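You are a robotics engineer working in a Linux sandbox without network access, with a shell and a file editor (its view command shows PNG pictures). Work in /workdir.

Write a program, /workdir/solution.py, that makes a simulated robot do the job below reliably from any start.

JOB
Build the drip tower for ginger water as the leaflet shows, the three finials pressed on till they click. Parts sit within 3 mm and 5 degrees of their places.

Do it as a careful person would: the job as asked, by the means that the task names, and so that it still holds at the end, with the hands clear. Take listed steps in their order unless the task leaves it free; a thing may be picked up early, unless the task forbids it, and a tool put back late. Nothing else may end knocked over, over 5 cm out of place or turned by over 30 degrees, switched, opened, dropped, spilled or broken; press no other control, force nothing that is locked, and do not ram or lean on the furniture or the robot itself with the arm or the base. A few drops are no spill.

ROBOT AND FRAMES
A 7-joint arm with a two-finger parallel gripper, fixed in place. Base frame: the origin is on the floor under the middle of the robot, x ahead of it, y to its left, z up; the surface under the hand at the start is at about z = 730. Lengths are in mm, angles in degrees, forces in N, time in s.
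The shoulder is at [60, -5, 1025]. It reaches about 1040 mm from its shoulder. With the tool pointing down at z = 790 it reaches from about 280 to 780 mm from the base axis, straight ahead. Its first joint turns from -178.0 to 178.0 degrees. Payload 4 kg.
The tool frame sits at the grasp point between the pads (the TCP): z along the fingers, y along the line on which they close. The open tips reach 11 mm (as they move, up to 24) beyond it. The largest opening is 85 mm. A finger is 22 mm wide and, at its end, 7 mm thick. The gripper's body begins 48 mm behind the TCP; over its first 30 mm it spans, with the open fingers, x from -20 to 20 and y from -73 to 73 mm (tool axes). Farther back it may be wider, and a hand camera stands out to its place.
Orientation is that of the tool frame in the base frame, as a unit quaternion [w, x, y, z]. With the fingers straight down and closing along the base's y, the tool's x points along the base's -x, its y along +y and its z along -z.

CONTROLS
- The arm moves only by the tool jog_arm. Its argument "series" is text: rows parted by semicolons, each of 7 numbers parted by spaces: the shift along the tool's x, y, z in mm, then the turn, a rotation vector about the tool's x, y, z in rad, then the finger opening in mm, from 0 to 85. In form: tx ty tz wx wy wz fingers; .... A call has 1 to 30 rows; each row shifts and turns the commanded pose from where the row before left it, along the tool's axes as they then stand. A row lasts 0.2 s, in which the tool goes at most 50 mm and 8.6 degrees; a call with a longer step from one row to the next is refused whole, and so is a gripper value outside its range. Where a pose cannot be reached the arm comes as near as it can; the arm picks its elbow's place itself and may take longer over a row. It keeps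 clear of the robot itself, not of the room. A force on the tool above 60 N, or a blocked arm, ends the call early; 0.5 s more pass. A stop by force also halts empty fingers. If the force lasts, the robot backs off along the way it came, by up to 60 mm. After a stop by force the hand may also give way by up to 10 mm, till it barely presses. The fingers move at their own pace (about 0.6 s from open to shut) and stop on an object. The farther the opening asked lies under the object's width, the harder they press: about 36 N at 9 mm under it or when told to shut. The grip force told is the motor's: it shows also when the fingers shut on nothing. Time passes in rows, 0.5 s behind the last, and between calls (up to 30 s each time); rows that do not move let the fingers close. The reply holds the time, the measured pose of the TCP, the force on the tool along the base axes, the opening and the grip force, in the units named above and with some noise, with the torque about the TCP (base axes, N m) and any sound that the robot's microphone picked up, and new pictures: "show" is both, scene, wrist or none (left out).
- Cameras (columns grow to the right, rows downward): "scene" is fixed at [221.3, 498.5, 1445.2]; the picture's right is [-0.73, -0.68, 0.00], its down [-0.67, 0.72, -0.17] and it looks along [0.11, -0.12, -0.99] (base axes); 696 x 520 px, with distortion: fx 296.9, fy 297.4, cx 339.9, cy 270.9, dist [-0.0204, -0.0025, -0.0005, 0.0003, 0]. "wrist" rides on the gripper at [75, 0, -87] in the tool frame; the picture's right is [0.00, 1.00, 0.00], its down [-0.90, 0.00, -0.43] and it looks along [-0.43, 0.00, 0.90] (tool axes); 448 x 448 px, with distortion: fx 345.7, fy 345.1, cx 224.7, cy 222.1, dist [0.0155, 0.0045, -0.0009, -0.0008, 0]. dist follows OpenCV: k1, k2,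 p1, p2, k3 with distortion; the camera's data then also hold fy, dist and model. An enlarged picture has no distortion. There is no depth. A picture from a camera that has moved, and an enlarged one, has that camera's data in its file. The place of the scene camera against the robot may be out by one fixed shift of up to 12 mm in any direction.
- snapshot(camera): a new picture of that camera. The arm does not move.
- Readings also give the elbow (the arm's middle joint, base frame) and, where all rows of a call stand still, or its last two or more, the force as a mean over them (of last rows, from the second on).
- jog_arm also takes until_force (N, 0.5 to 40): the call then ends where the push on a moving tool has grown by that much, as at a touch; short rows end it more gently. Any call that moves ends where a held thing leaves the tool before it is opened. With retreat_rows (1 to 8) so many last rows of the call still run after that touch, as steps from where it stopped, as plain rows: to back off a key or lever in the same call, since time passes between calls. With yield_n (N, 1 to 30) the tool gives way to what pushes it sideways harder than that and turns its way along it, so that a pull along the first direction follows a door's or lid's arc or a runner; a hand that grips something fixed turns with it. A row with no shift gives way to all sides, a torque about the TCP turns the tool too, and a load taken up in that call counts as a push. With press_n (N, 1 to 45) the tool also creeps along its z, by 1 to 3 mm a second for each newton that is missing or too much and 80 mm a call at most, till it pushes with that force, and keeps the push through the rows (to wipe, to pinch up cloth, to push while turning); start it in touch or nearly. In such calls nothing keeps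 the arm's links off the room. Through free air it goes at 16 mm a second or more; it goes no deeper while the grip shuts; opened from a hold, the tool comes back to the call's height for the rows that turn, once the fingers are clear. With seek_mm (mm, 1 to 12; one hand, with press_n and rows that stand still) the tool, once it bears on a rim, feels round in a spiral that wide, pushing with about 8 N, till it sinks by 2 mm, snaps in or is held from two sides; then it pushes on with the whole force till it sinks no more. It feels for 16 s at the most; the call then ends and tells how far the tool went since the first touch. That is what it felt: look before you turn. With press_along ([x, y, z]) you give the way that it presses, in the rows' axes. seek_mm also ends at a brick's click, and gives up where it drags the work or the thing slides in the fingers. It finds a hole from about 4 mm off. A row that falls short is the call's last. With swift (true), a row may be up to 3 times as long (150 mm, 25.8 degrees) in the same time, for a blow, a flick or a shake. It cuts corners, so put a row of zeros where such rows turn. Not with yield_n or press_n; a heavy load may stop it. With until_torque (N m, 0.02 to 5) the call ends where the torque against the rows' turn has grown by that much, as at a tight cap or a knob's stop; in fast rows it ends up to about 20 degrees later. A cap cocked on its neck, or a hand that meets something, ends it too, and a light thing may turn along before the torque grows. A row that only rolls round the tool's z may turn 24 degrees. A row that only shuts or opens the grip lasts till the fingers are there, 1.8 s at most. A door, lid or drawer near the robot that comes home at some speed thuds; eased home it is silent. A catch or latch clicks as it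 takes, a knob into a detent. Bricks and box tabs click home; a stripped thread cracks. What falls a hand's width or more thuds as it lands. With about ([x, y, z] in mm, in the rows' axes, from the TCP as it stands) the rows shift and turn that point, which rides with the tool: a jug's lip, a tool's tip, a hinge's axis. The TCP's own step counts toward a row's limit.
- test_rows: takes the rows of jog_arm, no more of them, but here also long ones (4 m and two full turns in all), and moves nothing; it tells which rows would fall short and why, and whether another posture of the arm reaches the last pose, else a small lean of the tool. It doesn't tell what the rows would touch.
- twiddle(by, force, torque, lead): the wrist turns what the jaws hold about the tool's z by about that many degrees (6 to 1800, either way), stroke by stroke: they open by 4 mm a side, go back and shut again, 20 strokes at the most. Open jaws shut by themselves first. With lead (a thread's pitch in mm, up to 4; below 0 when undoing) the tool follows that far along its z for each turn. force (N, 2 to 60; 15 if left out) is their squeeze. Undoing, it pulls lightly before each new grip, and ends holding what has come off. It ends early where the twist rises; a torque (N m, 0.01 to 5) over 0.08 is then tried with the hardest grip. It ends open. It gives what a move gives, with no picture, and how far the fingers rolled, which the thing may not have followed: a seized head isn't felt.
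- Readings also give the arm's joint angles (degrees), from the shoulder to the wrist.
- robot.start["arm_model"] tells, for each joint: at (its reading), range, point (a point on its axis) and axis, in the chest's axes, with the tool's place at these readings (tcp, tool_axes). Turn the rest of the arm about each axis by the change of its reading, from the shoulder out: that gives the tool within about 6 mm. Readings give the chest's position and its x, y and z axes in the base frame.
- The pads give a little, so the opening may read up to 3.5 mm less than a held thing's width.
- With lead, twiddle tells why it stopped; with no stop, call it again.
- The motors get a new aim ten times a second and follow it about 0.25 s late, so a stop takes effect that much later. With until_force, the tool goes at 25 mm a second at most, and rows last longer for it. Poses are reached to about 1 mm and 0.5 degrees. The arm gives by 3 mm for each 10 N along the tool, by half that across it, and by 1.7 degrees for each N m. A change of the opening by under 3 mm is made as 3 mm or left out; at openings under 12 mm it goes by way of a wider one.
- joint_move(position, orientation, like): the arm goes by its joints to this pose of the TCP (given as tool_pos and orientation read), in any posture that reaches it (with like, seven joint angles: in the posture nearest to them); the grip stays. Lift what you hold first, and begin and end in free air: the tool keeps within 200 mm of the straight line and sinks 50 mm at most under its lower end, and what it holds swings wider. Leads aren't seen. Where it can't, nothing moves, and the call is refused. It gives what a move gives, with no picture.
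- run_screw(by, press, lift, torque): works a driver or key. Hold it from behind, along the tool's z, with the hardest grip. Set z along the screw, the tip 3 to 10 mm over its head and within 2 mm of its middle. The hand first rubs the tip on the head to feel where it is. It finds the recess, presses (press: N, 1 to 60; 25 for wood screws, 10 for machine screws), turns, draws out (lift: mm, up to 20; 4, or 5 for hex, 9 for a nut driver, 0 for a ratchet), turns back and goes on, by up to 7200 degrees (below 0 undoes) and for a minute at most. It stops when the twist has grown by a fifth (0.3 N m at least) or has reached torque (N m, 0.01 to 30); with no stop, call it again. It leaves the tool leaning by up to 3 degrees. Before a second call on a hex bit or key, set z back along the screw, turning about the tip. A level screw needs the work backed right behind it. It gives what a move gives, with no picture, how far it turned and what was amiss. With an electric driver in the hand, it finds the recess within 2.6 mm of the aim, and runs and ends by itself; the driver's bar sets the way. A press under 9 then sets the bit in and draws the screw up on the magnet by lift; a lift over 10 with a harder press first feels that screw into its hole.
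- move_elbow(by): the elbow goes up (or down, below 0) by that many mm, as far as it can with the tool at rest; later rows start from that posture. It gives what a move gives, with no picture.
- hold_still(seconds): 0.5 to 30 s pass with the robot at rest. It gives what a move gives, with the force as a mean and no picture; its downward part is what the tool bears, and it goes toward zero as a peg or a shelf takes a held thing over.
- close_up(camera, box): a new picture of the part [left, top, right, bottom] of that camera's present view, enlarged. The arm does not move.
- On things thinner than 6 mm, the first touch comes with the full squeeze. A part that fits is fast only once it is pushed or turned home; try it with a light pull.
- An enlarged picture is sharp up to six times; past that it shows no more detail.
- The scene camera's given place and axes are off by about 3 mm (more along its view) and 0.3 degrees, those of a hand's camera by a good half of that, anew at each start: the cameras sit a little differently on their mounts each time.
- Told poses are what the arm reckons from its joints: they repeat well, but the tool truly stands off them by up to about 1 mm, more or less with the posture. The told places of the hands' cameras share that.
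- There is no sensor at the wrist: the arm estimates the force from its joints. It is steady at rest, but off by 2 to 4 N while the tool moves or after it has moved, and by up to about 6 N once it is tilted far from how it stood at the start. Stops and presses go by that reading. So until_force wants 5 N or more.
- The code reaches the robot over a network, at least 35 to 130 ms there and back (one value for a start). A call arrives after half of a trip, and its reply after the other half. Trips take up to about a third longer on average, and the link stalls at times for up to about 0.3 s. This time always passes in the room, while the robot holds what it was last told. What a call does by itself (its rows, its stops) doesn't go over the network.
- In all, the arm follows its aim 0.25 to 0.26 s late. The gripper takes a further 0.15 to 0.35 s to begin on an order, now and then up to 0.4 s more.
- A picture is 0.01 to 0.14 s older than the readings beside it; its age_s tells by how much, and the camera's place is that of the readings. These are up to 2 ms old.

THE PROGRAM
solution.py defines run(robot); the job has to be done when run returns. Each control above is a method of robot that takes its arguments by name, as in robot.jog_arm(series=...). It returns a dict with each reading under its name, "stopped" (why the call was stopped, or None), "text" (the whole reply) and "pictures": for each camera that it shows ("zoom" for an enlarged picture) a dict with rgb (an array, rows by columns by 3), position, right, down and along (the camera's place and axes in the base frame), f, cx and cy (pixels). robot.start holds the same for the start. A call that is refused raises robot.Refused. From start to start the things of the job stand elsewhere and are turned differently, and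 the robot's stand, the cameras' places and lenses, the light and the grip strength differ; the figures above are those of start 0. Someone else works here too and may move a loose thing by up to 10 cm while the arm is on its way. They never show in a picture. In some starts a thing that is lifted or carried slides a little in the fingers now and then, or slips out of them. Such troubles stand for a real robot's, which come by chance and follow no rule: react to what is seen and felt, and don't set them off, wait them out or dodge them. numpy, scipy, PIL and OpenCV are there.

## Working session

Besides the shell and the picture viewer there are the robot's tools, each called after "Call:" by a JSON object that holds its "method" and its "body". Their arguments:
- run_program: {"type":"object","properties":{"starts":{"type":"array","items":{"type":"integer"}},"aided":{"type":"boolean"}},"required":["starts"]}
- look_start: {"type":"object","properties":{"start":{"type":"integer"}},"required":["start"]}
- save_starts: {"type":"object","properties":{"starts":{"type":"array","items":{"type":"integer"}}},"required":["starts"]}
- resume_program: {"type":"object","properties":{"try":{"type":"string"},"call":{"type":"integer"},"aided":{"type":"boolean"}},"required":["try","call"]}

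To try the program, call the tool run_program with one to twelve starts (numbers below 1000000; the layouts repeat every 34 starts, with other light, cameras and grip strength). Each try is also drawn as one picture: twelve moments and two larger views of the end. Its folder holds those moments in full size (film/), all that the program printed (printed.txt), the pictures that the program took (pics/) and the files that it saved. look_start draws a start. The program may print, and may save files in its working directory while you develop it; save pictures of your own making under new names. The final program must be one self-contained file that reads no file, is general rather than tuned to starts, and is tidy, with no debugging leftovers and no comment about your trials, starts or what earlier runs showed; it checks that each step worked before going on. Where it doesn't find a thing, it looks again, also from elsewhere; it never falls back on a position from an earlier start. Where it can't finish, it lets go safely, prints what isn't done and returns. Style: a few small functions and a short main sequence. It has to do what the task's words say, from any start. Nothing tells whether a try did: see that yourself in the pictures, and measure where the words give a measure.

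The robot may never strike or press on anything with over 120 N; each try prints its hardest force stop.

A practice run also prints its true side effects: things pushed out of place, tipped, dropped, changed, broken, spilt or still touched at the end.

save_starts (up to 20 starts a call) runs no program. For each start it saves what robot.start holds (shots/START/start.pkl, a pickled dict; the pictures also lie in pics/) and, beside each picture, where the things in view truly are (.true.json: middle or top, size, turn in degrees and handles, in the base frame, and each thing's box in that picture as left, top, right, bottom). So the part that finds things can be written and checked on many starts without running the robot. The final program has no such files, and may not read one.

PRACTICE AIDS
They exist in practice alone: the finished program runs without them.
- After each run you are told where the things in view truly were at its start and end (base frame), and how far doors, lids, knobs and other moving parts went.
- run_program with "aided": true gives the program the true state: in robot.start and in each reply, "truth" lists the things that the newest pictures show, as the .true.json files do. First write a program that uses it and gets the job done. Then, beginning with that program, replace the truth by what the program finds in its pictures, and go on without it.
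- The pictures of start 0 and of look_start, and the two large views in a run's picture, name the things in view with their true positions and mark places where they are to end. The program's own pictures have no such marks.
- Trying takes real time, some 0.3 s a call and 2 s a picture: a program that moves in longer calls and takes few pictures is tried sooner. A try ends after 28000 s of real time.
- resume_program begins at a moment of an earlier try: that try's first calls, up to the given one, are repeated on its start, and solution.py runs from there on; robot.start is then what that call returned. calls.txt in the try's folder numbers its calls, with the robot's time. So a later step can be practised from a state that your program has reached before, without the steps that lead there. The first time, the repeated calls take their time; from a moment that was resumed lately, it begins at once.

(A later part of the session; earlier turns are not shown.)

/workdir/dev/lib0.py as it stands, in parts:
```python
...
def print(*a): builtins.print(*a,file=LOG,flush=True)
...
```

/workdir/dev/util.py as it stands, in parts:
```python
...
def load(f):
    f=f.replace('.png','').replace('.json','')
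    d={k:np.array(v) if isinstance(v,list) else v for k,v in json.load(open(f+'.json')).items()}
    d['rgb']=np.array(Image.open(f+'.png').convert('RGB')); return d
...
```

Call:
{"method": "run_program", "body": {"starts": [692,727,762,797,837,872]}}

```text
start 692: the program ran to its end; ended at 1323 s after 862 calls; force stops 0; side effects: none; picture: runs/041_start692/film.png
truly, at the start (base frame, mm): tower base middle [549.0, 308.0, 741.0], turned -43.0 degrees; pale post middle [198.0, 473.0, 811.0], turned -49.0 degrees; dark post middle [245.0, 513.0, 814.0], turned -49.0 degrees; pale post middle [231.0, 435.0, 811.0], turned -49.0 degrees; dark post middle [277.0, 476.0, 814.0], turned -49.0 degrees; pale post middle [264.0, 397.0, 811.0], turned -49.0 degrees; dark post middle [310.0, 438.0, 814.0], turned -49.0 degrees; tower deck middle [352.0, 621.0, 748.0], turned -71.0 degrees; tower deck middle [493.0, 505.0, 748.0], turned -38.0 degrees; ginger basket middle [683.0, 375.0, 747.0], turned -61.0 degrees; cumin basket middle [814.0, 266.0, 743.0], turned -50.0 degrees; lemon peel basket middle [951.0, 71.0, 743.0], turned 124.0 degrees; carafe middle [727.0, 108.0, 761.0], turned -30.0 degrees; drip funnel middle [419.0, 183.0, 758.0], turned 130.0 degrees; filter disc middle [684.0, -22.0, 738.0], turned -88.0 degrees; drip valve middle [468.0, 226.0, 754.0], turned 132.0 degrees
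truly, at the end (base frame, mm): tower base middle [549.0, 308.0, 741.0], turned -43.0 degrees; dark post middle [580.0, 342.0, 921.0], turned -103.0 degrees; pale post middle [481.0, 310.0, 799.0], turned -106.0 degrees; dark post middle [480.0, 310.0, 921.0], turned -106.0 degrees; tower deck middle [549.0, 308.0, 977.0], turned -42.0 degrees; tower deck middle [549.0, 308.0, 843.0], turned -43.0 degrees; ginger basket middle [539.0, 297.0, 888.0], turned -74.0 degrees; drip funnel middle [539.0, 297.0, 849.0], turned 132.0 degrees; drip valve middle [538.0, 297.0, 979.0], turned -166.0 degrees; water tank middle [538.0, 297.0, 1027.0], turned 167.0 degrees; tank lid middle [538.0, 298.0, 1071.0], turned 68.0 degrees; finial middle [580.0, 342.0, 994.0], turned 91.0 degrees; finial middle [558.0, 240.0, 994.0], turned -116.0 degrees; finial middle [480.0, 310.0, 994.0], turned -8.0 degrees
Trouble: the filter disc slipped out of the fingers.
Trouble: the cumin basket is not where it was.
The drip tower is built.

start 727: the program ran to its end; ended at 1316 s after 850 calls; force stops 0; side effects: none; picture: runs/041_start727/film.png
truly, at the start (base frame, mm): tower base middle [516.0, -193.0, 741.0], turned 46.0 degrees; pale post middle [326.0, 129.0, 811.0], turned -95.0 degrees; dark post middle [388.0, 123.0, 814.0], turned -95.0 degrees; pale post middle [322.0, 79.0, 811.0], turned -95.0 degrees; dark post middle [384.0, 74.0, 814.0], turned -95.0 degrees; pale post middle [318.0, 29.0, 811.0], turned -95.0 degrees; dark post middle [379.0, 24.0, 814.0], turned -95.0 degrees; tower deck middle [598.0, 241.0, 747.0], turned 75.0 degrees; tower deck middle [536.0, 44.0, 748.0], turned -93.0 degrees; ginger basket middle [311.0, -165.0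, 747.0], turned -36.0 degrees; cumin basket middle [461.0, -436.0, 743.0], turned 37.0 degrees; lemon peel basket middle [577.0, -582.0, 743.0], turned -170.0 degrees; carafe middle [369.0, -631.0, 761.0], turned -107.0 degrees; drip funnel middle [402.0, 288.0, 758.0], turned 142.0 degrees; filter disc middle [550.0, -491.0, 738.0], turned -93.0 degrees; drip valve middle [323.0, -250.0, 754.0], turned 109.0 degrees
truly, at the end (base frame, mm): tower base middle [516.0, -193.0, 741.0], turned 46.0 degrees; pale post middle [512.0, -261.0, 799.0], turned -169.0 degrees; dark post middle [512.0, -261.0, 921.0], turned 179.0 degrees; dark post middle [585.0, -187.0, 921.0], turned -109.0 degrees; tower deck middle [517.0, -192.0, 843.0], turned 46.0 degrees; tower deck middle [516.0, -193.0, 977.0], turned 45.0 degrees; ginger basket middle [527.0, -203.0, 888.0], turned -35.0 degrees; drip funnel middle [527.0, -203.0, 849.0], turned 67.0 degrees; drip valve middle [526.0, -203.0, 979.0], turned 123.0 degrees; water tank middle [526.0, -203.0, 1026.0], turned 109.0 degrees; tank lid middle [526.0, -203.0, 1071.0], turned -138.0 degrees; finial middle [585.0, -187.0, 994.0], turned -54.0 degrees; finial middle [485.0, -162.0, 994.0], turned -173.0 degrees; finial middle [512.0, -261.0, 994.0], turned 46.0 degrees
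Trouble: the deck slipped out of the fingers.
Trouble: the cumin basket slipped out of the fingers.
The drip tower is built.

start 762: the program ran to its end; ended at 966 s after 669 calls; force stops 0; side effects: none; picture: runs/041_start762/film.png
truly, at the start (base frame, mm): tower base middle [465.0, 311.0, 741.0], turned -44.0 degrees; pale post middle [151.0, 435.0, 811.0], turned -48.0 degrees; dark post middle [197.0, 476.0, 814.0], turned -48.0 degrees; pale post middle [184.0, 398.0, 811.0], turned -48.0 degrees; dark post middle [230.0, 439.0, 814.0], turned -48.0 degrees; pale post middle [217.0, 360.0, 811.0], turned -48.0 degrees; dark post middle [263.0, 402.0, 814.0], turned -48.0 degrees; tower deck middle [354.0, 662.0, 748.0], turned -108.0 degrees; tower deck middle [473.0, 523.0, 748.0], turned -43.0 degrees; ginger basket middle [741.0, 95.0, 747.0], turned 63.0 degrees; cumin basket middle [477.0, 114.0, 743.0], turned -10.0 degrees; lemon peel basket middle [909.0, 120.0, 743.0], turned 178.0 degrees; carafe middle [607.0, 117.0, 761.0], turned -119.0 degrees; drip funnel middle [170.0, 553.0, 758.0], turned 44.0 degrees; filter disc middle [568.0, 5.0, 738.0], turned -91.0 degrees; drip valve middle [664.0, 281.0, 754.0], turned 130.0 degrees
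truly, at the end (base frame, mm): tower base middle [465.0, 311.0, 741.0], turned -44.0 degrees; dark post middle [497.0, 344.0, 921.0], turned -107.0 degrees; pale post middle [397.0, 315.0, 799.0], turned -92.0 degrees; dark post middle [397.0, 315.0, 921.0], turned -92.0 degrees; tower deck middle [466.0, 311.0, 977.0], turned -44.0 degrees; tower deck middle [465.0, 311.0, 843.0], turned -44.0 degrees; ginger basket middle [455.0, 300.0, 888.0], turned 78.0 degrees; cumin basket middle [455.0, 300.0, 912.0], turned 6.0 degrees; lemon peel basket middle [456.0, 301.0, 932.0], turned -166.0 degrees; carafe middle [455.0, 300.0, 779.0], turned -102.0 degrees; drip funnel middle [455.0, 301.0, 849.0], turned 0.0 degrees; drip valve middle [454.0, 300.0, 979.0], turned 130.0 degrees; water tank middle [454.0, 300.0, 1026.0], turned 113.0 degrees; tank lid middle [454.0, 299.0, 1071.0], turned -21.0 degrees; finial middle [397.0, 315.0, 994.0], turned -20.0 degrees; finial middle [497.0, 344.0, 994.0], turned -6.0 degrees
The drip tower is built.

start 797: the program ran to its end; ended at 970 s after 672 calls; force stops 0; side effects: none; picture: runs/041_start797/film.png
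truly, at the start (base frame, mm): tower base middle [547.0, 157.0, 741.0], turned -41.0 degrees; pale post middle [249.0, 329.0, 811.0], turned -46.0 degrees; dark post middle [293.0, 372.0, 814.0], turned -46.0 degrees; pale post middle [284.0, 293.0, 811.0], turned -46.0 degrees; dark post middle [328.0, 336.0, 814.0], turned -46.0 degrees; pale post middle [319.0, 257.0, 811.0], turned -46.0 degrees; dark post middle [363.0, 300.0, 814.0], turned -46.0 degrees; tower deck middle [532.0, 567.0, 736.0], turned -149.0 degrees; tower deck middle [499.0, 353.0, 748.0], turned -43.0 degrees; ginger basket middle [933.0, 14.0, 747.0], turned -155.0 degrees; cumin basket middle [769.0, 129.0, 743.0], turned 72.0 degrees; lemon peel basket middle [633.0, -204.0, 743.0], turned -1.0 degrees; carafe middle [530.0, -36.0, 761.0], turned -70.0 degrees; drip funnel middle [463.0, 50.0, 758.0], turned 172.0 degrees; filter disc middle [787.0, 1.0, 738.0], turned -142.0 degrees; drip valve middle [273.0, 152.0, 754.0], turned 31.0 degrees
truly, at the end (base frame, mm): tower base middle [547.0, 157.0, 741.0], turned -41.0 degrees; pale post middle [479.0, 157.0, 799.0], turned -117.0 degrees; dark post middle [479.0, 157.0, 921.0], turned -117.0 degrees; pale post middle [557.0, 89.0, 799.0], turned -87.0 degrees; dark post middle [557.0, 89.0, 921.0], turned -87.0 degrees; tower deck middle [547.0, 157.0, 977.0], turned -41.0 degrees; tower deck middle [547.0, 157.0, 843.0], turned -42.0 degrees; ginger basket middle [538.0, 146.0, 888.0], turned -151.0 degrees; cumin basket middle [538.0, 145.0, 912.0], turned 76.0 degrees; lemon peel basket middle [538.0, 146.0, 932.0], turned 33.0 degrees; carafe middle [538.0, 146.0, 779.0], turned -51.0 degrees; drip funnel middle [538.0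, 146.0, 849.0], turned -169.0 degrees; drip valve middle [537.0, 146.0, 979.0], turned 19.0 degrees; water tank middle [537.0, 145.0, 1027.0], turned 120.0 degrees; tank lid middle [538.0, 146.0, 1071.0], turned 123.0 degrees; finial middle [577.0, 191.0, 994.0], turned 178.0 degrees
The drip tower is built.

start 837: the program ran to its end; ended at 1166 s after 758 calls; force stops 0; side effects: none; picture: runs/041_start837/film.png
truly, at the start (base frame, mm): tower base middle [549.0, 202.0, 741.0], turned -48.0 degrees; pale post middle [168.0, 317.0, 811.0], turned -33.0 degrees; dark post middle [202.0, 369.0, 814.0], turned -33.0 degrees; pale post middle [210.0, 290.0, 811.0], turned -33.0 degrees; dark post middle [244.0, 342.0, 814.0], turned -33.0 degrees; pale post middle [251.0, 263.0, 811.0], turned -33.0 degrees; dark post middle [285.0, 315.0, 814.0], turned -33.0 degrees; tower deck middle [327.0, 587.0, 746.0], turned -24.0 degrees; tower deck middle [445.0, 413.0, 748.0], turned 133.0 degrees; ginger basket middle [888.0, -90.0, 747.0], turned 62.0 degrees; cumin basket middle [748.0, -208.0, 743.0], turned -106.0 degrees; lemon peel basket middle [752.0, 191.0, 743.0], turned 52.0 degrees; carafe middle [563.0, -12.0, 761.0], turned -82.0 degrees; drip funnel middle [95.0, 422.0, 758.0], turned 45.0 degrees; filter disc middle [597.0, -116.0, 738.0], turned 67.0 degrees; drip valve middle [412.0, 69.0, 754.0], turned 116.0 degrees
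truly, at the end (base frame, mm): tower base middle [549.0, 202.0, 741.0], turned -48.0 degrees; pale post middle [583.0, 232.0, 799.0], turned -111.0 degrees; dark post middle [583.0, 232.0, 921.0], turned -109.0 degrees; pale post middle [482.0, 210.0, 799.0], turned -21.0 degrees; dark post middle [482.0, 210.0, 921.0], turned -21.0 degrees; tower deck middle [550.0, 202.0, 977.0], turned -48.0 degrees; tower deck middle [550.0, 201.0, 843.0], turned -48.0 degrees; ginger basket middle [539.0, 192.0, 888.0], turned 89.0 degrees; cumin basket middle [539.0, 192.0, 912.0], turned -63.0 degrees; carafe middle [538.0, 192.0, 779.0], turned -55.0 degrees; drip funnel middle [538.0, 192.0, 849.0], turned -18.0 degrees; drip valve middle [538.0, 192.0, 979.0], turned 128.0 degrees; water tank middle [538.0, 191.0, 1027.0], turned -81.0 degrees; tank lid middle [538.0, 192.0, 1071.0], turned 142.0 degrees; finial middle [552.0, 133.0, 994.0], turned -45.0 degrees; finial middle [482.0, 211.0, 994.0], turned 45.0 degrees
Trouble: the finial slipped out of the fingers.
The drip tower is built.

start 872: the program ran to its end; ended at 1741 s after 944 calls; force stops 0; side effects: drip funnel on the floor; picture: runs/041_start872/film.png
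truly, at the start (base frame, mm): tower base middle [604.0, 253.0, 741.0], turned -40.0 degrees; pale post middle [229.0, 378.0, 811.0], turned -47.0 degrees; dark post middle [275.0, 420.0, 814.0], turned -47.0 degrees; pale post middle [263.0, 341.0, 811.0], turned -47.0 degrees; dark post middle [309.0, 383.0, 814.0], turned -47.0 degrees; pale post middle [297.0, 304.0, 811.0], turned -47.0 degrees; dark post middle [343.0, 346.0, 814.0], turned -47.0 degrees; tower deck middle [328.0, 625.0, 744.0], turned 26.0 degrees; tower deck middle [501.0, 458.0, 748.0], turned -42.0 degrees; ginger basket middle [743.0, 48.0, 747.0], turned -9.0 degrees; cumin basket middle [647.0, -83.0, 743.0], turned -53.0 degrees; lemon peel basket middle [853.0, 114.0, 743.0], turned 43.0 degrees; carafe middle [577.0, 58.0, 761.0], turned 169.0 degrees; drip funnel middle [236.0, 289.0, 751.0], turned 20.0 degrees; filter disc middle [761.0, -174.0, 738.0], turned 165.0 degrees; drip valve middle [391.0, 309.0, 760.0], turned -47.0 degrees
truly, at the end (base frame, mm): tower base middle [604.0, 253.0, 741.0], turned -40.0 degrees; pale post middle [633.0, 287.0, 799.0], turned -117.0 degrees; dark post middle [275.0, 420.0, 814.0], turned -47.0 degrees; pale post middle [535.0, 252.0, 799.0], turned -102.0 degrees; dark post middle [309.0, 383.0, 814.0], turned -47.0 degrees; pale post middle [614.0, 185.0, 799.0], turned -72.0 degrees; dark post middle [343.0, 346.0, 814.0], turned -47.0 degrees; tower deck middle [328.0, 625.0, 744.0], turned 26.0 degrees; tower deck middle [603.0, 253.0, 843.0], turned -40.0 degrees; ginger basket middle [743.0, 48.0, 747.0], turned -9.0 degrees; cumin basket middle [647.0, -83.0, 743.0], turned -53.0 degrees; lemon peel basket middle [853.0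, 114.0, 743.0], turned 43.0 degrees; carafe middle [595.0, 241.0, 779.0], turned -171.0 degrees; drip funnel middle [150.0, 111.0, 67.0], turned -30.0 degrees; filter disc middle [761.0, -174.0, 738.0], turned 165.0 degrees; drip valve middle [391.0, 309.0, 760.0], turned -47.0 degrees
Trouble: the funnel slipped out of the fingers.
Trouble: no funnel is to be seen.
Trouble: no funnel is to be seen.
Trouble: no funnel is to be seen.
Trouble: no funnel is to be seen.
Trouble: no funnel is to be seen.
Trouble: no funnel is to be seen.
Trouble: no funnel is to be seen.
Not done: still to be set are: funnel, filter disc, ginger basket, cumin basket, lemon peel basket, dark post, dark post, dark post, deck, finial, finial, finial, valve, tank, lid; only 0 of the finials clicked.
```

View /workdir/runs/041_start872/film.png

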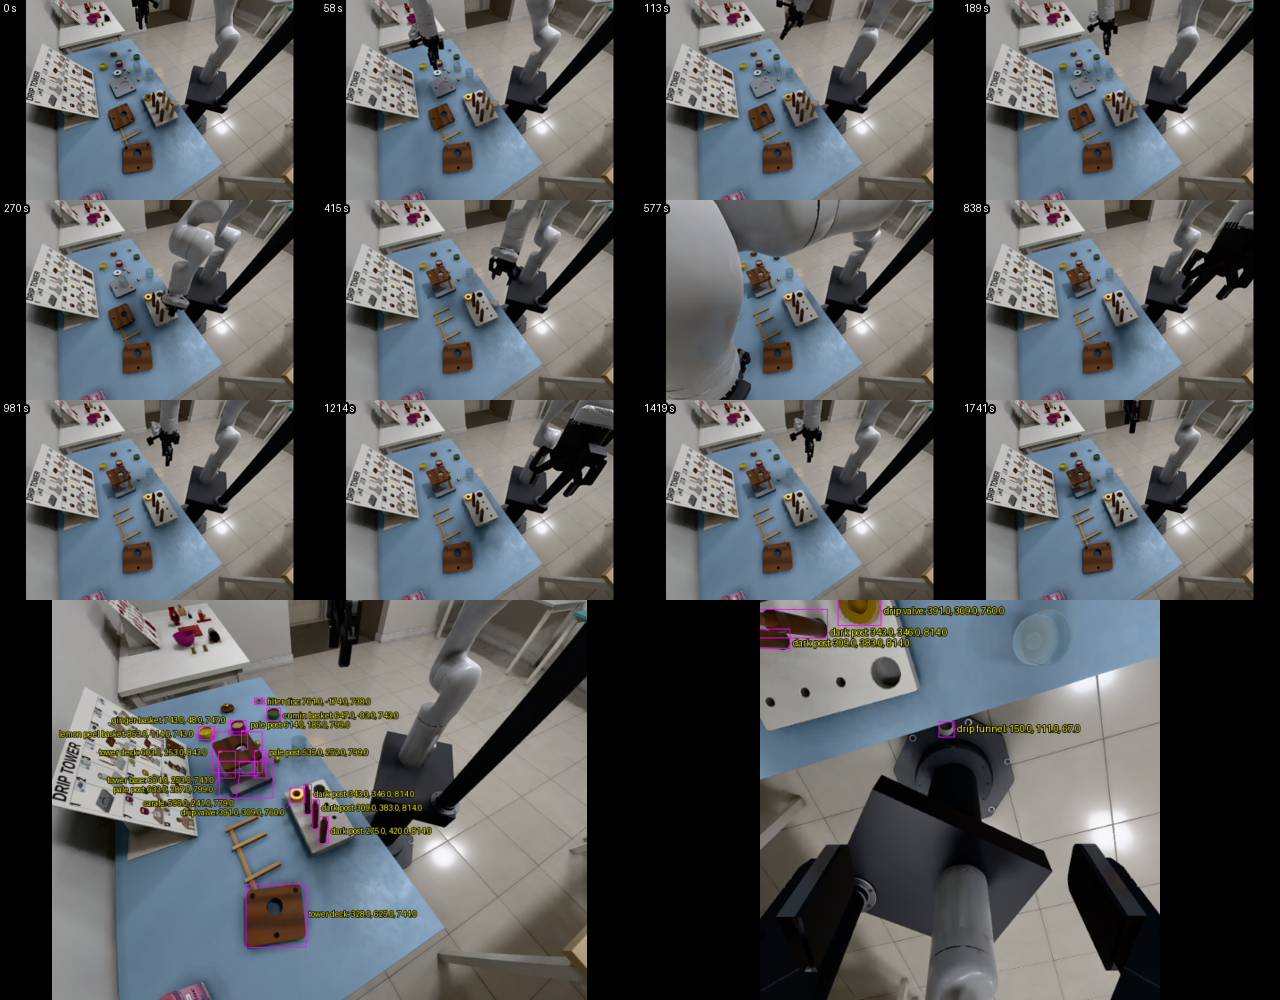

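```bash
cd /workdir; python3 - <<'EOF'
import json,glob
d='runs/041_start872'
calls={int(l.split()[0]):l.split()[1:] for l in open(d+'/calls.txt') if l.split()[0].isdigit()}
pics={int(f.split('/')[-1].split('_')[0]):f for f in glob.glob(d+'/pics/*.json') if 'scene' not in f}
# the second survey starts after the slip
w=sorted(k for k,f in pics.items() if 'wrist' in f)
first=[b for a,b in zip(w,w[1:]) if b-a>30][0]
for k in range(first-32,first+1):
    print(k,*calls[k],json.load(open(pics[k]))['position'] if k in pics else '')
EOF
grep -h -B9 -A1 "slipped out" runs/0{33,34,36,37,38,39,40}_*/log.txt | grep -E "^pick|  move|TROUBLE" | cut -c1-130
```

```text
258 441.3 s jog_arm [570.7, 474.4, 951.2]
259 442.6 s joint_move 
260 442.7 s snapshot 
261 444.7 s jog_arm 
262 446.0 s joint_move [672.1, 270.3, 1015.8]
263 446.1 s snapshot 
264 448.3 s jog_arm 
265 450.2 s joint_move 
266 450.3 s snapshot 
267 452.5 s jog_arm 
268 453.8 s joint_move 
269 453.9 s snapshot 
270 456.1 s jog_arm 
271 458.1 s joint_move 
272 458.2 s snapshot [671.6, 271.0, 1016.3]
273 461.1 s jog_arm 
274 462.7 s joint_move 
275 462.8 s snapshot 
276 465.9 s jog_arm 
277 466.9 s joint_move 
278 467.0 s snapshot [246.9, 336.5, 968.5]
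279 469.6 s jog_arm 
280 470.7 s joint_move [246.8, 337.0, 907.9]
281 470.8 s snapshot 
282 473.3 s jog_arm [246.7, 336.8, 868.7]
283 474.3 s joint_move 
284 474.4 s snapshot 
285 477.0 s jog_arm 
286 478.7 s joint_move 
287 478.8 s snapshot 
288 481.3 s jog_arm 
289 482.3 s joint_move 
290 482.4 s snapshot [96.8, 439.8, 1177.4]
pick valve [413.2  69.2 754. ] tilt 0 lean 0 [-0.   0.  59.1]
  move False [411.6  69.6 974.3] stopped in row 5: the held thing left the tool; the commanded pose is now the measured one [-0.9,
TROUBLE the valve slipped out of the fingers 894.2 [411.6  69.6 974.3]
pick valve [ 358.9 -160.1  754. ] tilt 0 lean 0 [-0.   0.  59.1]
  move False [ 357.9 -159.8  888.1] stopped in row 5: the held thing left the tool; the commanded pose is now the measured one [0.
TROUBLE the valve slipped out of the fingers 960.5 [ 357.9 -159.8  888.1]
pick lid [ 484.1 -435.   744. ] tilt 0 lean 0 [-0.   0.  43.8]
  move False [ 483.6 -435.2  963.2] stopped in row 5: the held thing left the tool; the commanded pose is now the measured one [-0
TROUBLE the lid slipped out of the fingers 1138.9 [ 483.6 -435.2  963.2]
pick finial [ 575.1 -432.3  741. ] tilt 0 lean 0 [-0.   0.  30.8]
  move False [ 574.8 -432.8  937.4] stopped in row 4: the held thing left the tool; the commanded pose is now the measured one [-1
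TROUBLE the finial slipped out of the fingers 842.7 [ 574.8 -432.8  937.4]
pick ginger basket [ 783.5 -198.6  747. ] tilt 8 lean 8 [ 0.1  0.  38.2]
  move False [713.2  19.4 965.2] stopped in row 12: the held thing left the tool; the commanded pose is now the measured one [-1.8
TROUBLE the ginger basket slipped out of the fingers 483.7 [713.2  19.4 965.2]
pick funnel [583.1 395.9 758. ] tilt 0 lean 0 [-0.   0.  55.1]
TROUBLE the funnel slipped out of the fingers 506.3 [581.6 395.1 904.9]
pick cumin basket [757.2 -61.2 743. ] tilt 0 lean 0 [-0.   0.  34.1]
TROUBLE the cumin basket slipped out of the fingers 984.2 [735.1  15.9 944.7]
pick finial [599.3  52.4 741. ] tilt 0 lean 0 [-0.   0.  30.8]
TROUBLE the finial slipped out of the fingers 1415.4 [ 608.5  142.9 1002.7]
pick funnel [337.8 144.5 758. ] tilt 0 lean 0 [-0.   0.  55.1]
TROUBLE the funnel slipped out of the fingers 379.6 [337.7 144.7 904.9]
pick filter disc [ 801.6 -204.6  738.5] tilt 16 lean 16 [ 1.4  0.  34.4]
  move False [ 798.8 -204.6  843.4] stopped in row 4: the held thing left the tool; the commanded pose is now the measured one [-1
TROUBLE the filter disc slipped out of the fingers 500.1 [ 798.8 -204.6  843.4]
pick cumin basket [ 716.5 -239.8  743. ] tilt 0 lean 0 [-0.   0.  34.1]
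TROUBLE the cumin basket slipped out of the fingers 673.5 [665.9 -70.3 982.5]
pick finial [703.3  34.3 741. ] tilt 0 lean 0 [-0.   0.  30.8]
TROUBLE the finial slipped out of the fingers 1020.7 [ 632.5   78.6 1047. ]
pick ginger basket [682.9 375.8 747. ] tilt 8 lean 8 [ 0.1  0.  38.2]
TROUBLE the ginger basket slipped out of the fingers 489.6 [680.8 373.1 887.8]
pick dark post [310. 438. 814.] tilt 0 lean 0 [ -0.    0.  116.9]
TROUBLE the dark post slipped out of the fingers 780.6 [ 310.3  437.  1019.7]
pick finial [397.6 330.  741. ] tilt 0 lean 0 [-0.   0.  30.8]
  move False [396.8 329.5 862.4] stopped in row 5: the held thing left the tool; the commanded pose is now the measured one [1.2, 
TROUBLE the finial slipped out of the fingers 950.7 [396.8 329.5 862.4]
pick finial [581.2  38.6 741. ] tilt 0 lean 0 [-0.   0.  30.8]
TROUBLE the finial slipped out of the fingers 1218.3 [591.   58.3 970.9]
pick funnel [132.6 446.4 758. ] tilt 16 lean 16 [ 0.3  0.  55.6]
  move False [133.5 445.1 965.3] stopped in row 5: the held thing left the tool; the commanded pose is now the measured one [0.5, 
TROUBLE the funnel slipped out of the fingers 780.9 [133.5 445.1 965.3]
pick ginger basket [640.7  31.  747. ] tilt 16 lean 16 [ 0.3  0.  38.6]
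TROUBLE the ginger basket slipped out of the fingers 1029.3 [639.2  29.9 927.9]
pick dark post [221.3 436.2 814. ] tilt 8 lean 8 [  0.7   0.  117. ]
TROUBLE the dark post slipped out of the fingers 1442.7 [ 367.  425. 1111.]
pick finial [596.4 -29.1 741. ] tilt 32 lean 32 [ 4.9  0.  31.2]
TROUBLE the finial slipped out of the fingers 1965.3 [ 689.5  -21.1 1043.3]
pick tank [485.2  20.4 767. ] tilt 32 lean 32 [ 2.5  0.  64.3]
TROUBLE the tank slipped out of the fingers 2466.7 [ 565.6   64.5 1084.7]
pick funnel [385.1 187.7 758. ] tilt 0 lean 0 [-0.   0.  55.1]
TROUBLE the funnel slipped out of the fingers 526.2 [440.6 210.7 934.9]
pick cumin basket [596.4 152.6 743. ] tilt 0 lean 0 [-0.   0.  34.1]
TROUBLE the cumin basket slipped out of the fingers 797.6 [595.2 152.2 885. ]
pick finial [666.5  81.9 741. ] tilt 16 lean 16 [ 1.3  0.  31.2]
TROUBLE the finial slipped out of the fingers 1164.2 [ 678.1  125.2 1051.9]
pick funnel [235.2 288.3 751.7] tilt 3 lean 48 [-7.2  0.  61.6]
TROUBLE the funnel slipped out of the fingers 452.5 [232.  296.1 972.4]
pick deck [377.3 619.2 748.5] tilt 1 lean 0 [ 0.  29.1 20.5]
  move False [352.9 604.9 789.3] stopped in row 1: the held thing left the tool; the commanded pose is now the measured one [0.0, 
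TROUBLE the deck slipped out of the fingers 409.9 [352.9 604.9 789.3]
pick finial [676.9 198.7 741. ] tilt 0 lean 0 [-0.   0.  30.8]
  move False [676.4 198.5 862.1] stopped in row 5: the held thing left the tool; the commanded pose is now the measured one [2.1, 
TROUBLE the finial slipped out of the fingers 867.6 [676.4 198.5 862.1]
pick finial [703.7  34.6 741. ] tilt 0 lean 0 [-0.   0.  30.8]
  move False [703.4  34.2 861.4] stopped in row 4: the held thing left the tool; the commanded pose is now the measured one [3.2, 
TROUBLE the finial slipped out of the fingers 786.6 [703.4  34.2 861.4]
pick valve [390.6 211.4 754. ] tilt 0 lean 0 [-0.   0.  59.1]
  move False [390.3 210.4 953.1] stopped in row 4: the held thing left the tool; the commanded pose is now the measured one [1.3, 
TROUBLE the valve slipped out of the fingers 1099.4 [390.3 210.4 953.1]
pick deck [276.3 598.4 743.8] tilt 14 lean 12 [ 39.8 -18.3  23.8]
  move False [281.4 556.3 834.4] stopped in row 4: the held thing left the tool; the commanded pose is now the measured one [-1.2,
TROUBLE the deck slipped out of the fingers 375.0 [281.4 556.3 834.4]
pick deck [219.7 762.7 744. ] tilt 20 lean 18 [-4.3 28.7 22.8]
  move False [189.4 760.6 966.9] stopped in row 6: the held thing left the tool; the commanded pose is now the measured one [-2.5,
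TROUBLE the deck slipped out of the fingers 870.4 [189.4 760.6 966.9]
pick carafe [382.  225.7 761. ] tilt 0 lean 0 [-0.   0.  47.3]
TROUBLE the carafe slipped out of the fingers 221.6 [601.3 316.2 864.6]
pick deck [187.5 583.1 736.1] tilt 0 lean 0 [ 40.1 -15.   22.1]
  move False [181.2 539.4 772.9] stopped in row 3: the held thing left the tool; the commanded pose is now the measured one [0.0, 
TROUBLE the deck slipped out of the fingers 926.0 [181.2 539.4 772.9]
pick valve [278.5 241.6 754. ] tilt 0 lean 0 [-0.   0.  59.1]
  move False [279.  239.6 808.1] stopped in row 3: the held thing left the tool; the commanded pose is now the measured one [0.4, 
TROUBLE the valve slipped out of the fingers 1493.4 [279.  239.6 808.1]
pick lemon peel basket [ 407.2 -626.6  743. ] tilt 8 lean 8 [ 0.1  0.  34.2]
  move False [ 450.8 -542.8  962.7] stopped in row 8: the held thing left the tool; the commanded pose is now the measured one [0.
TROUBLE the lemon peel basket slipped out of the fingers 599.4 [ 450.8 -542.8  962.7]
pick deck [555.  171.3 745.4] tilt 6 lean 0 [ 40.1 -15.   22.1]
  move False [526.4 205.  777.7] stopped in row 3: the held thing left the tool; the commanded pose is now the measured one [1.7, 
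TROUBLE the deck slipped out of the fingers 871.9 [526.4 205.  777.7]
pick valve [227.4 422.3 754. ] tilt 16 lean 16 [ 0.9  0.  59.5]
  move False [225.3 419.2 895.5] None [2.5, 0.8, 0.4] 54.0 1169.9
  move False [228.3 418.9 888.6] stopped in row 5: the held thing left the tool; the commanded pose is now the measured one [1.4, 
TROUBLE the valve slipped out of the fingers 1182.1 [228.3 418.9 888.6]
```

```bash
cd /workdir && python3 - <<'EOF'
import json,glob
d='runs/041_start872'
calls=[l.split() for l in open(d+'/calls.txt') if l.split()[0].isdigit()]
for c in calls[218:250]: print(*c)
for f in sorted(glob.glob(d+'/pics/*.json')):
    k=int(f.split('/')[-1].split('_')[0])
    if 270<k<296 and 'scene' not in f: j=json.load(open(f)); print(f.split('/')[-1],j['position'],j['along'])
EOF
grep -n -A14 "== funnel" runs/036_start56/log.txt | cut -c1-170; ls runs/041_start872/film
```

```text
219 384.6 s jog_arm
220 384.7 s close_up
221 387.0 s jog_arm
222 388.2 s jog_arm
223 389.8 s jog_arm
224 389.9 s close_up
225 393.5 s jog_arm
226 394.3 s joint_move
227 394.4 s close_up
228 396.0 s jog_arm
229 396.8 s jog_arm
230 398.4 s jog_arm
231 399.2 s jog_arm
232 401.4 s jog_arm
233 403.4 s jog_arm
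234 405.6 s jog_arm
235 406.8 s jog_arm
236 409.0 s jog_arm
237 409.1 s close_up
238 410.8 s jog_arm
239 414.6 s jog_arm
240 416.0 s joint_move
241 417.3 s jog_arm
242 417.4 s close_up
243 420.7 s jog_arm
244 420.8 s close_up
245 423.3 s jog_arm
246 423.4 s close_up
247 425.2 s jog_arm
248 426.4 s jog_arm
249 428.1 s jog_arm
250 430.5 s jog_arm
272_zoom.json [671.6, 271.0, 1016.3] [-0.2809, -0.3239, -0.9035]
278_zoom.json [246.9, 336.5, 968.5] [-0.0901, -0.3807, -0.9203]
280_zoom.json [246.8, 337.0, 907.9] [-0.0905, -0.3805, -0.9204]
282_zoom.json [246.7, 336.8, 868.7] [-0.0911, -0.3805, -0.9203]
290_wrist.json [96.8, 439.8, 1177.4] [-0.0054, -0.0969, -0.9952]
294_wrist.json [265.4, 389.5, 1177.7] [-0.0428, -0.081, -0.9959]
78:== funnel 428.3
79-plan cost 5.5
80-pick funnel [235.2 288.3 751.7] tilt 3 lean 48 [-7.2  0.  61.6]
81-  sight 0.69 [0.2 0.4 0.6] t50.8
82-  sight 0.70 [-0.1 -0.1  0.3] t50.7
83-  sight 0.65 [ 0.4 -0.  -0.2] t50.8
84-  width 53.2 54 [-0.6  0.9 -0.3]
85-  hold #0 0.53 0.54 [ 0.6  0.1 -0.2] [ 0.   2.1 -0. ] foot [ 1.3  0.1 -1. ] w 53.2
86-  HEARD thud, thud 449.5
87-DROPPED funnel [232.  296.1 972.4]
88-TROUBLE the funnel slipped out of the fingers 452.5 [232.  296.1 972.4]
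89-found
90-found
91-  identify lid [865.9 -66.4 744. ] lid 0.59 [866. -67. 744.] t0| tank 0.23 [863. -64. 767.] t0| funnel 0.02 [856. -74. 758.] t0|
92-  identify tank [455.9 106.2 767. ] tank 0.60 [456. 106. 767.] t0| funnel 0.02 [457. 107. 758.] t0|
00_0s.png
01_58s.png
02_113s.png
03_189s.png
04_270s.png
05_415s.png
06_577s.png
07_838s.png
08_981s.png
09_1214s.png
10_1419s.png
11_1741s.png
```

```bash
cd /workdir && md5sum solution.py final_v1.py && wc -l solution.py && ls runs | tail -5
```

```text
a483c55b73ba327f30fda1522c59fa21  solution.py
a483c55b73ba327f30fda1522c59fa21  final_v1.py
1616 solution.py
041_start727
041_start762
041_start797
041_start837
041_start872
```

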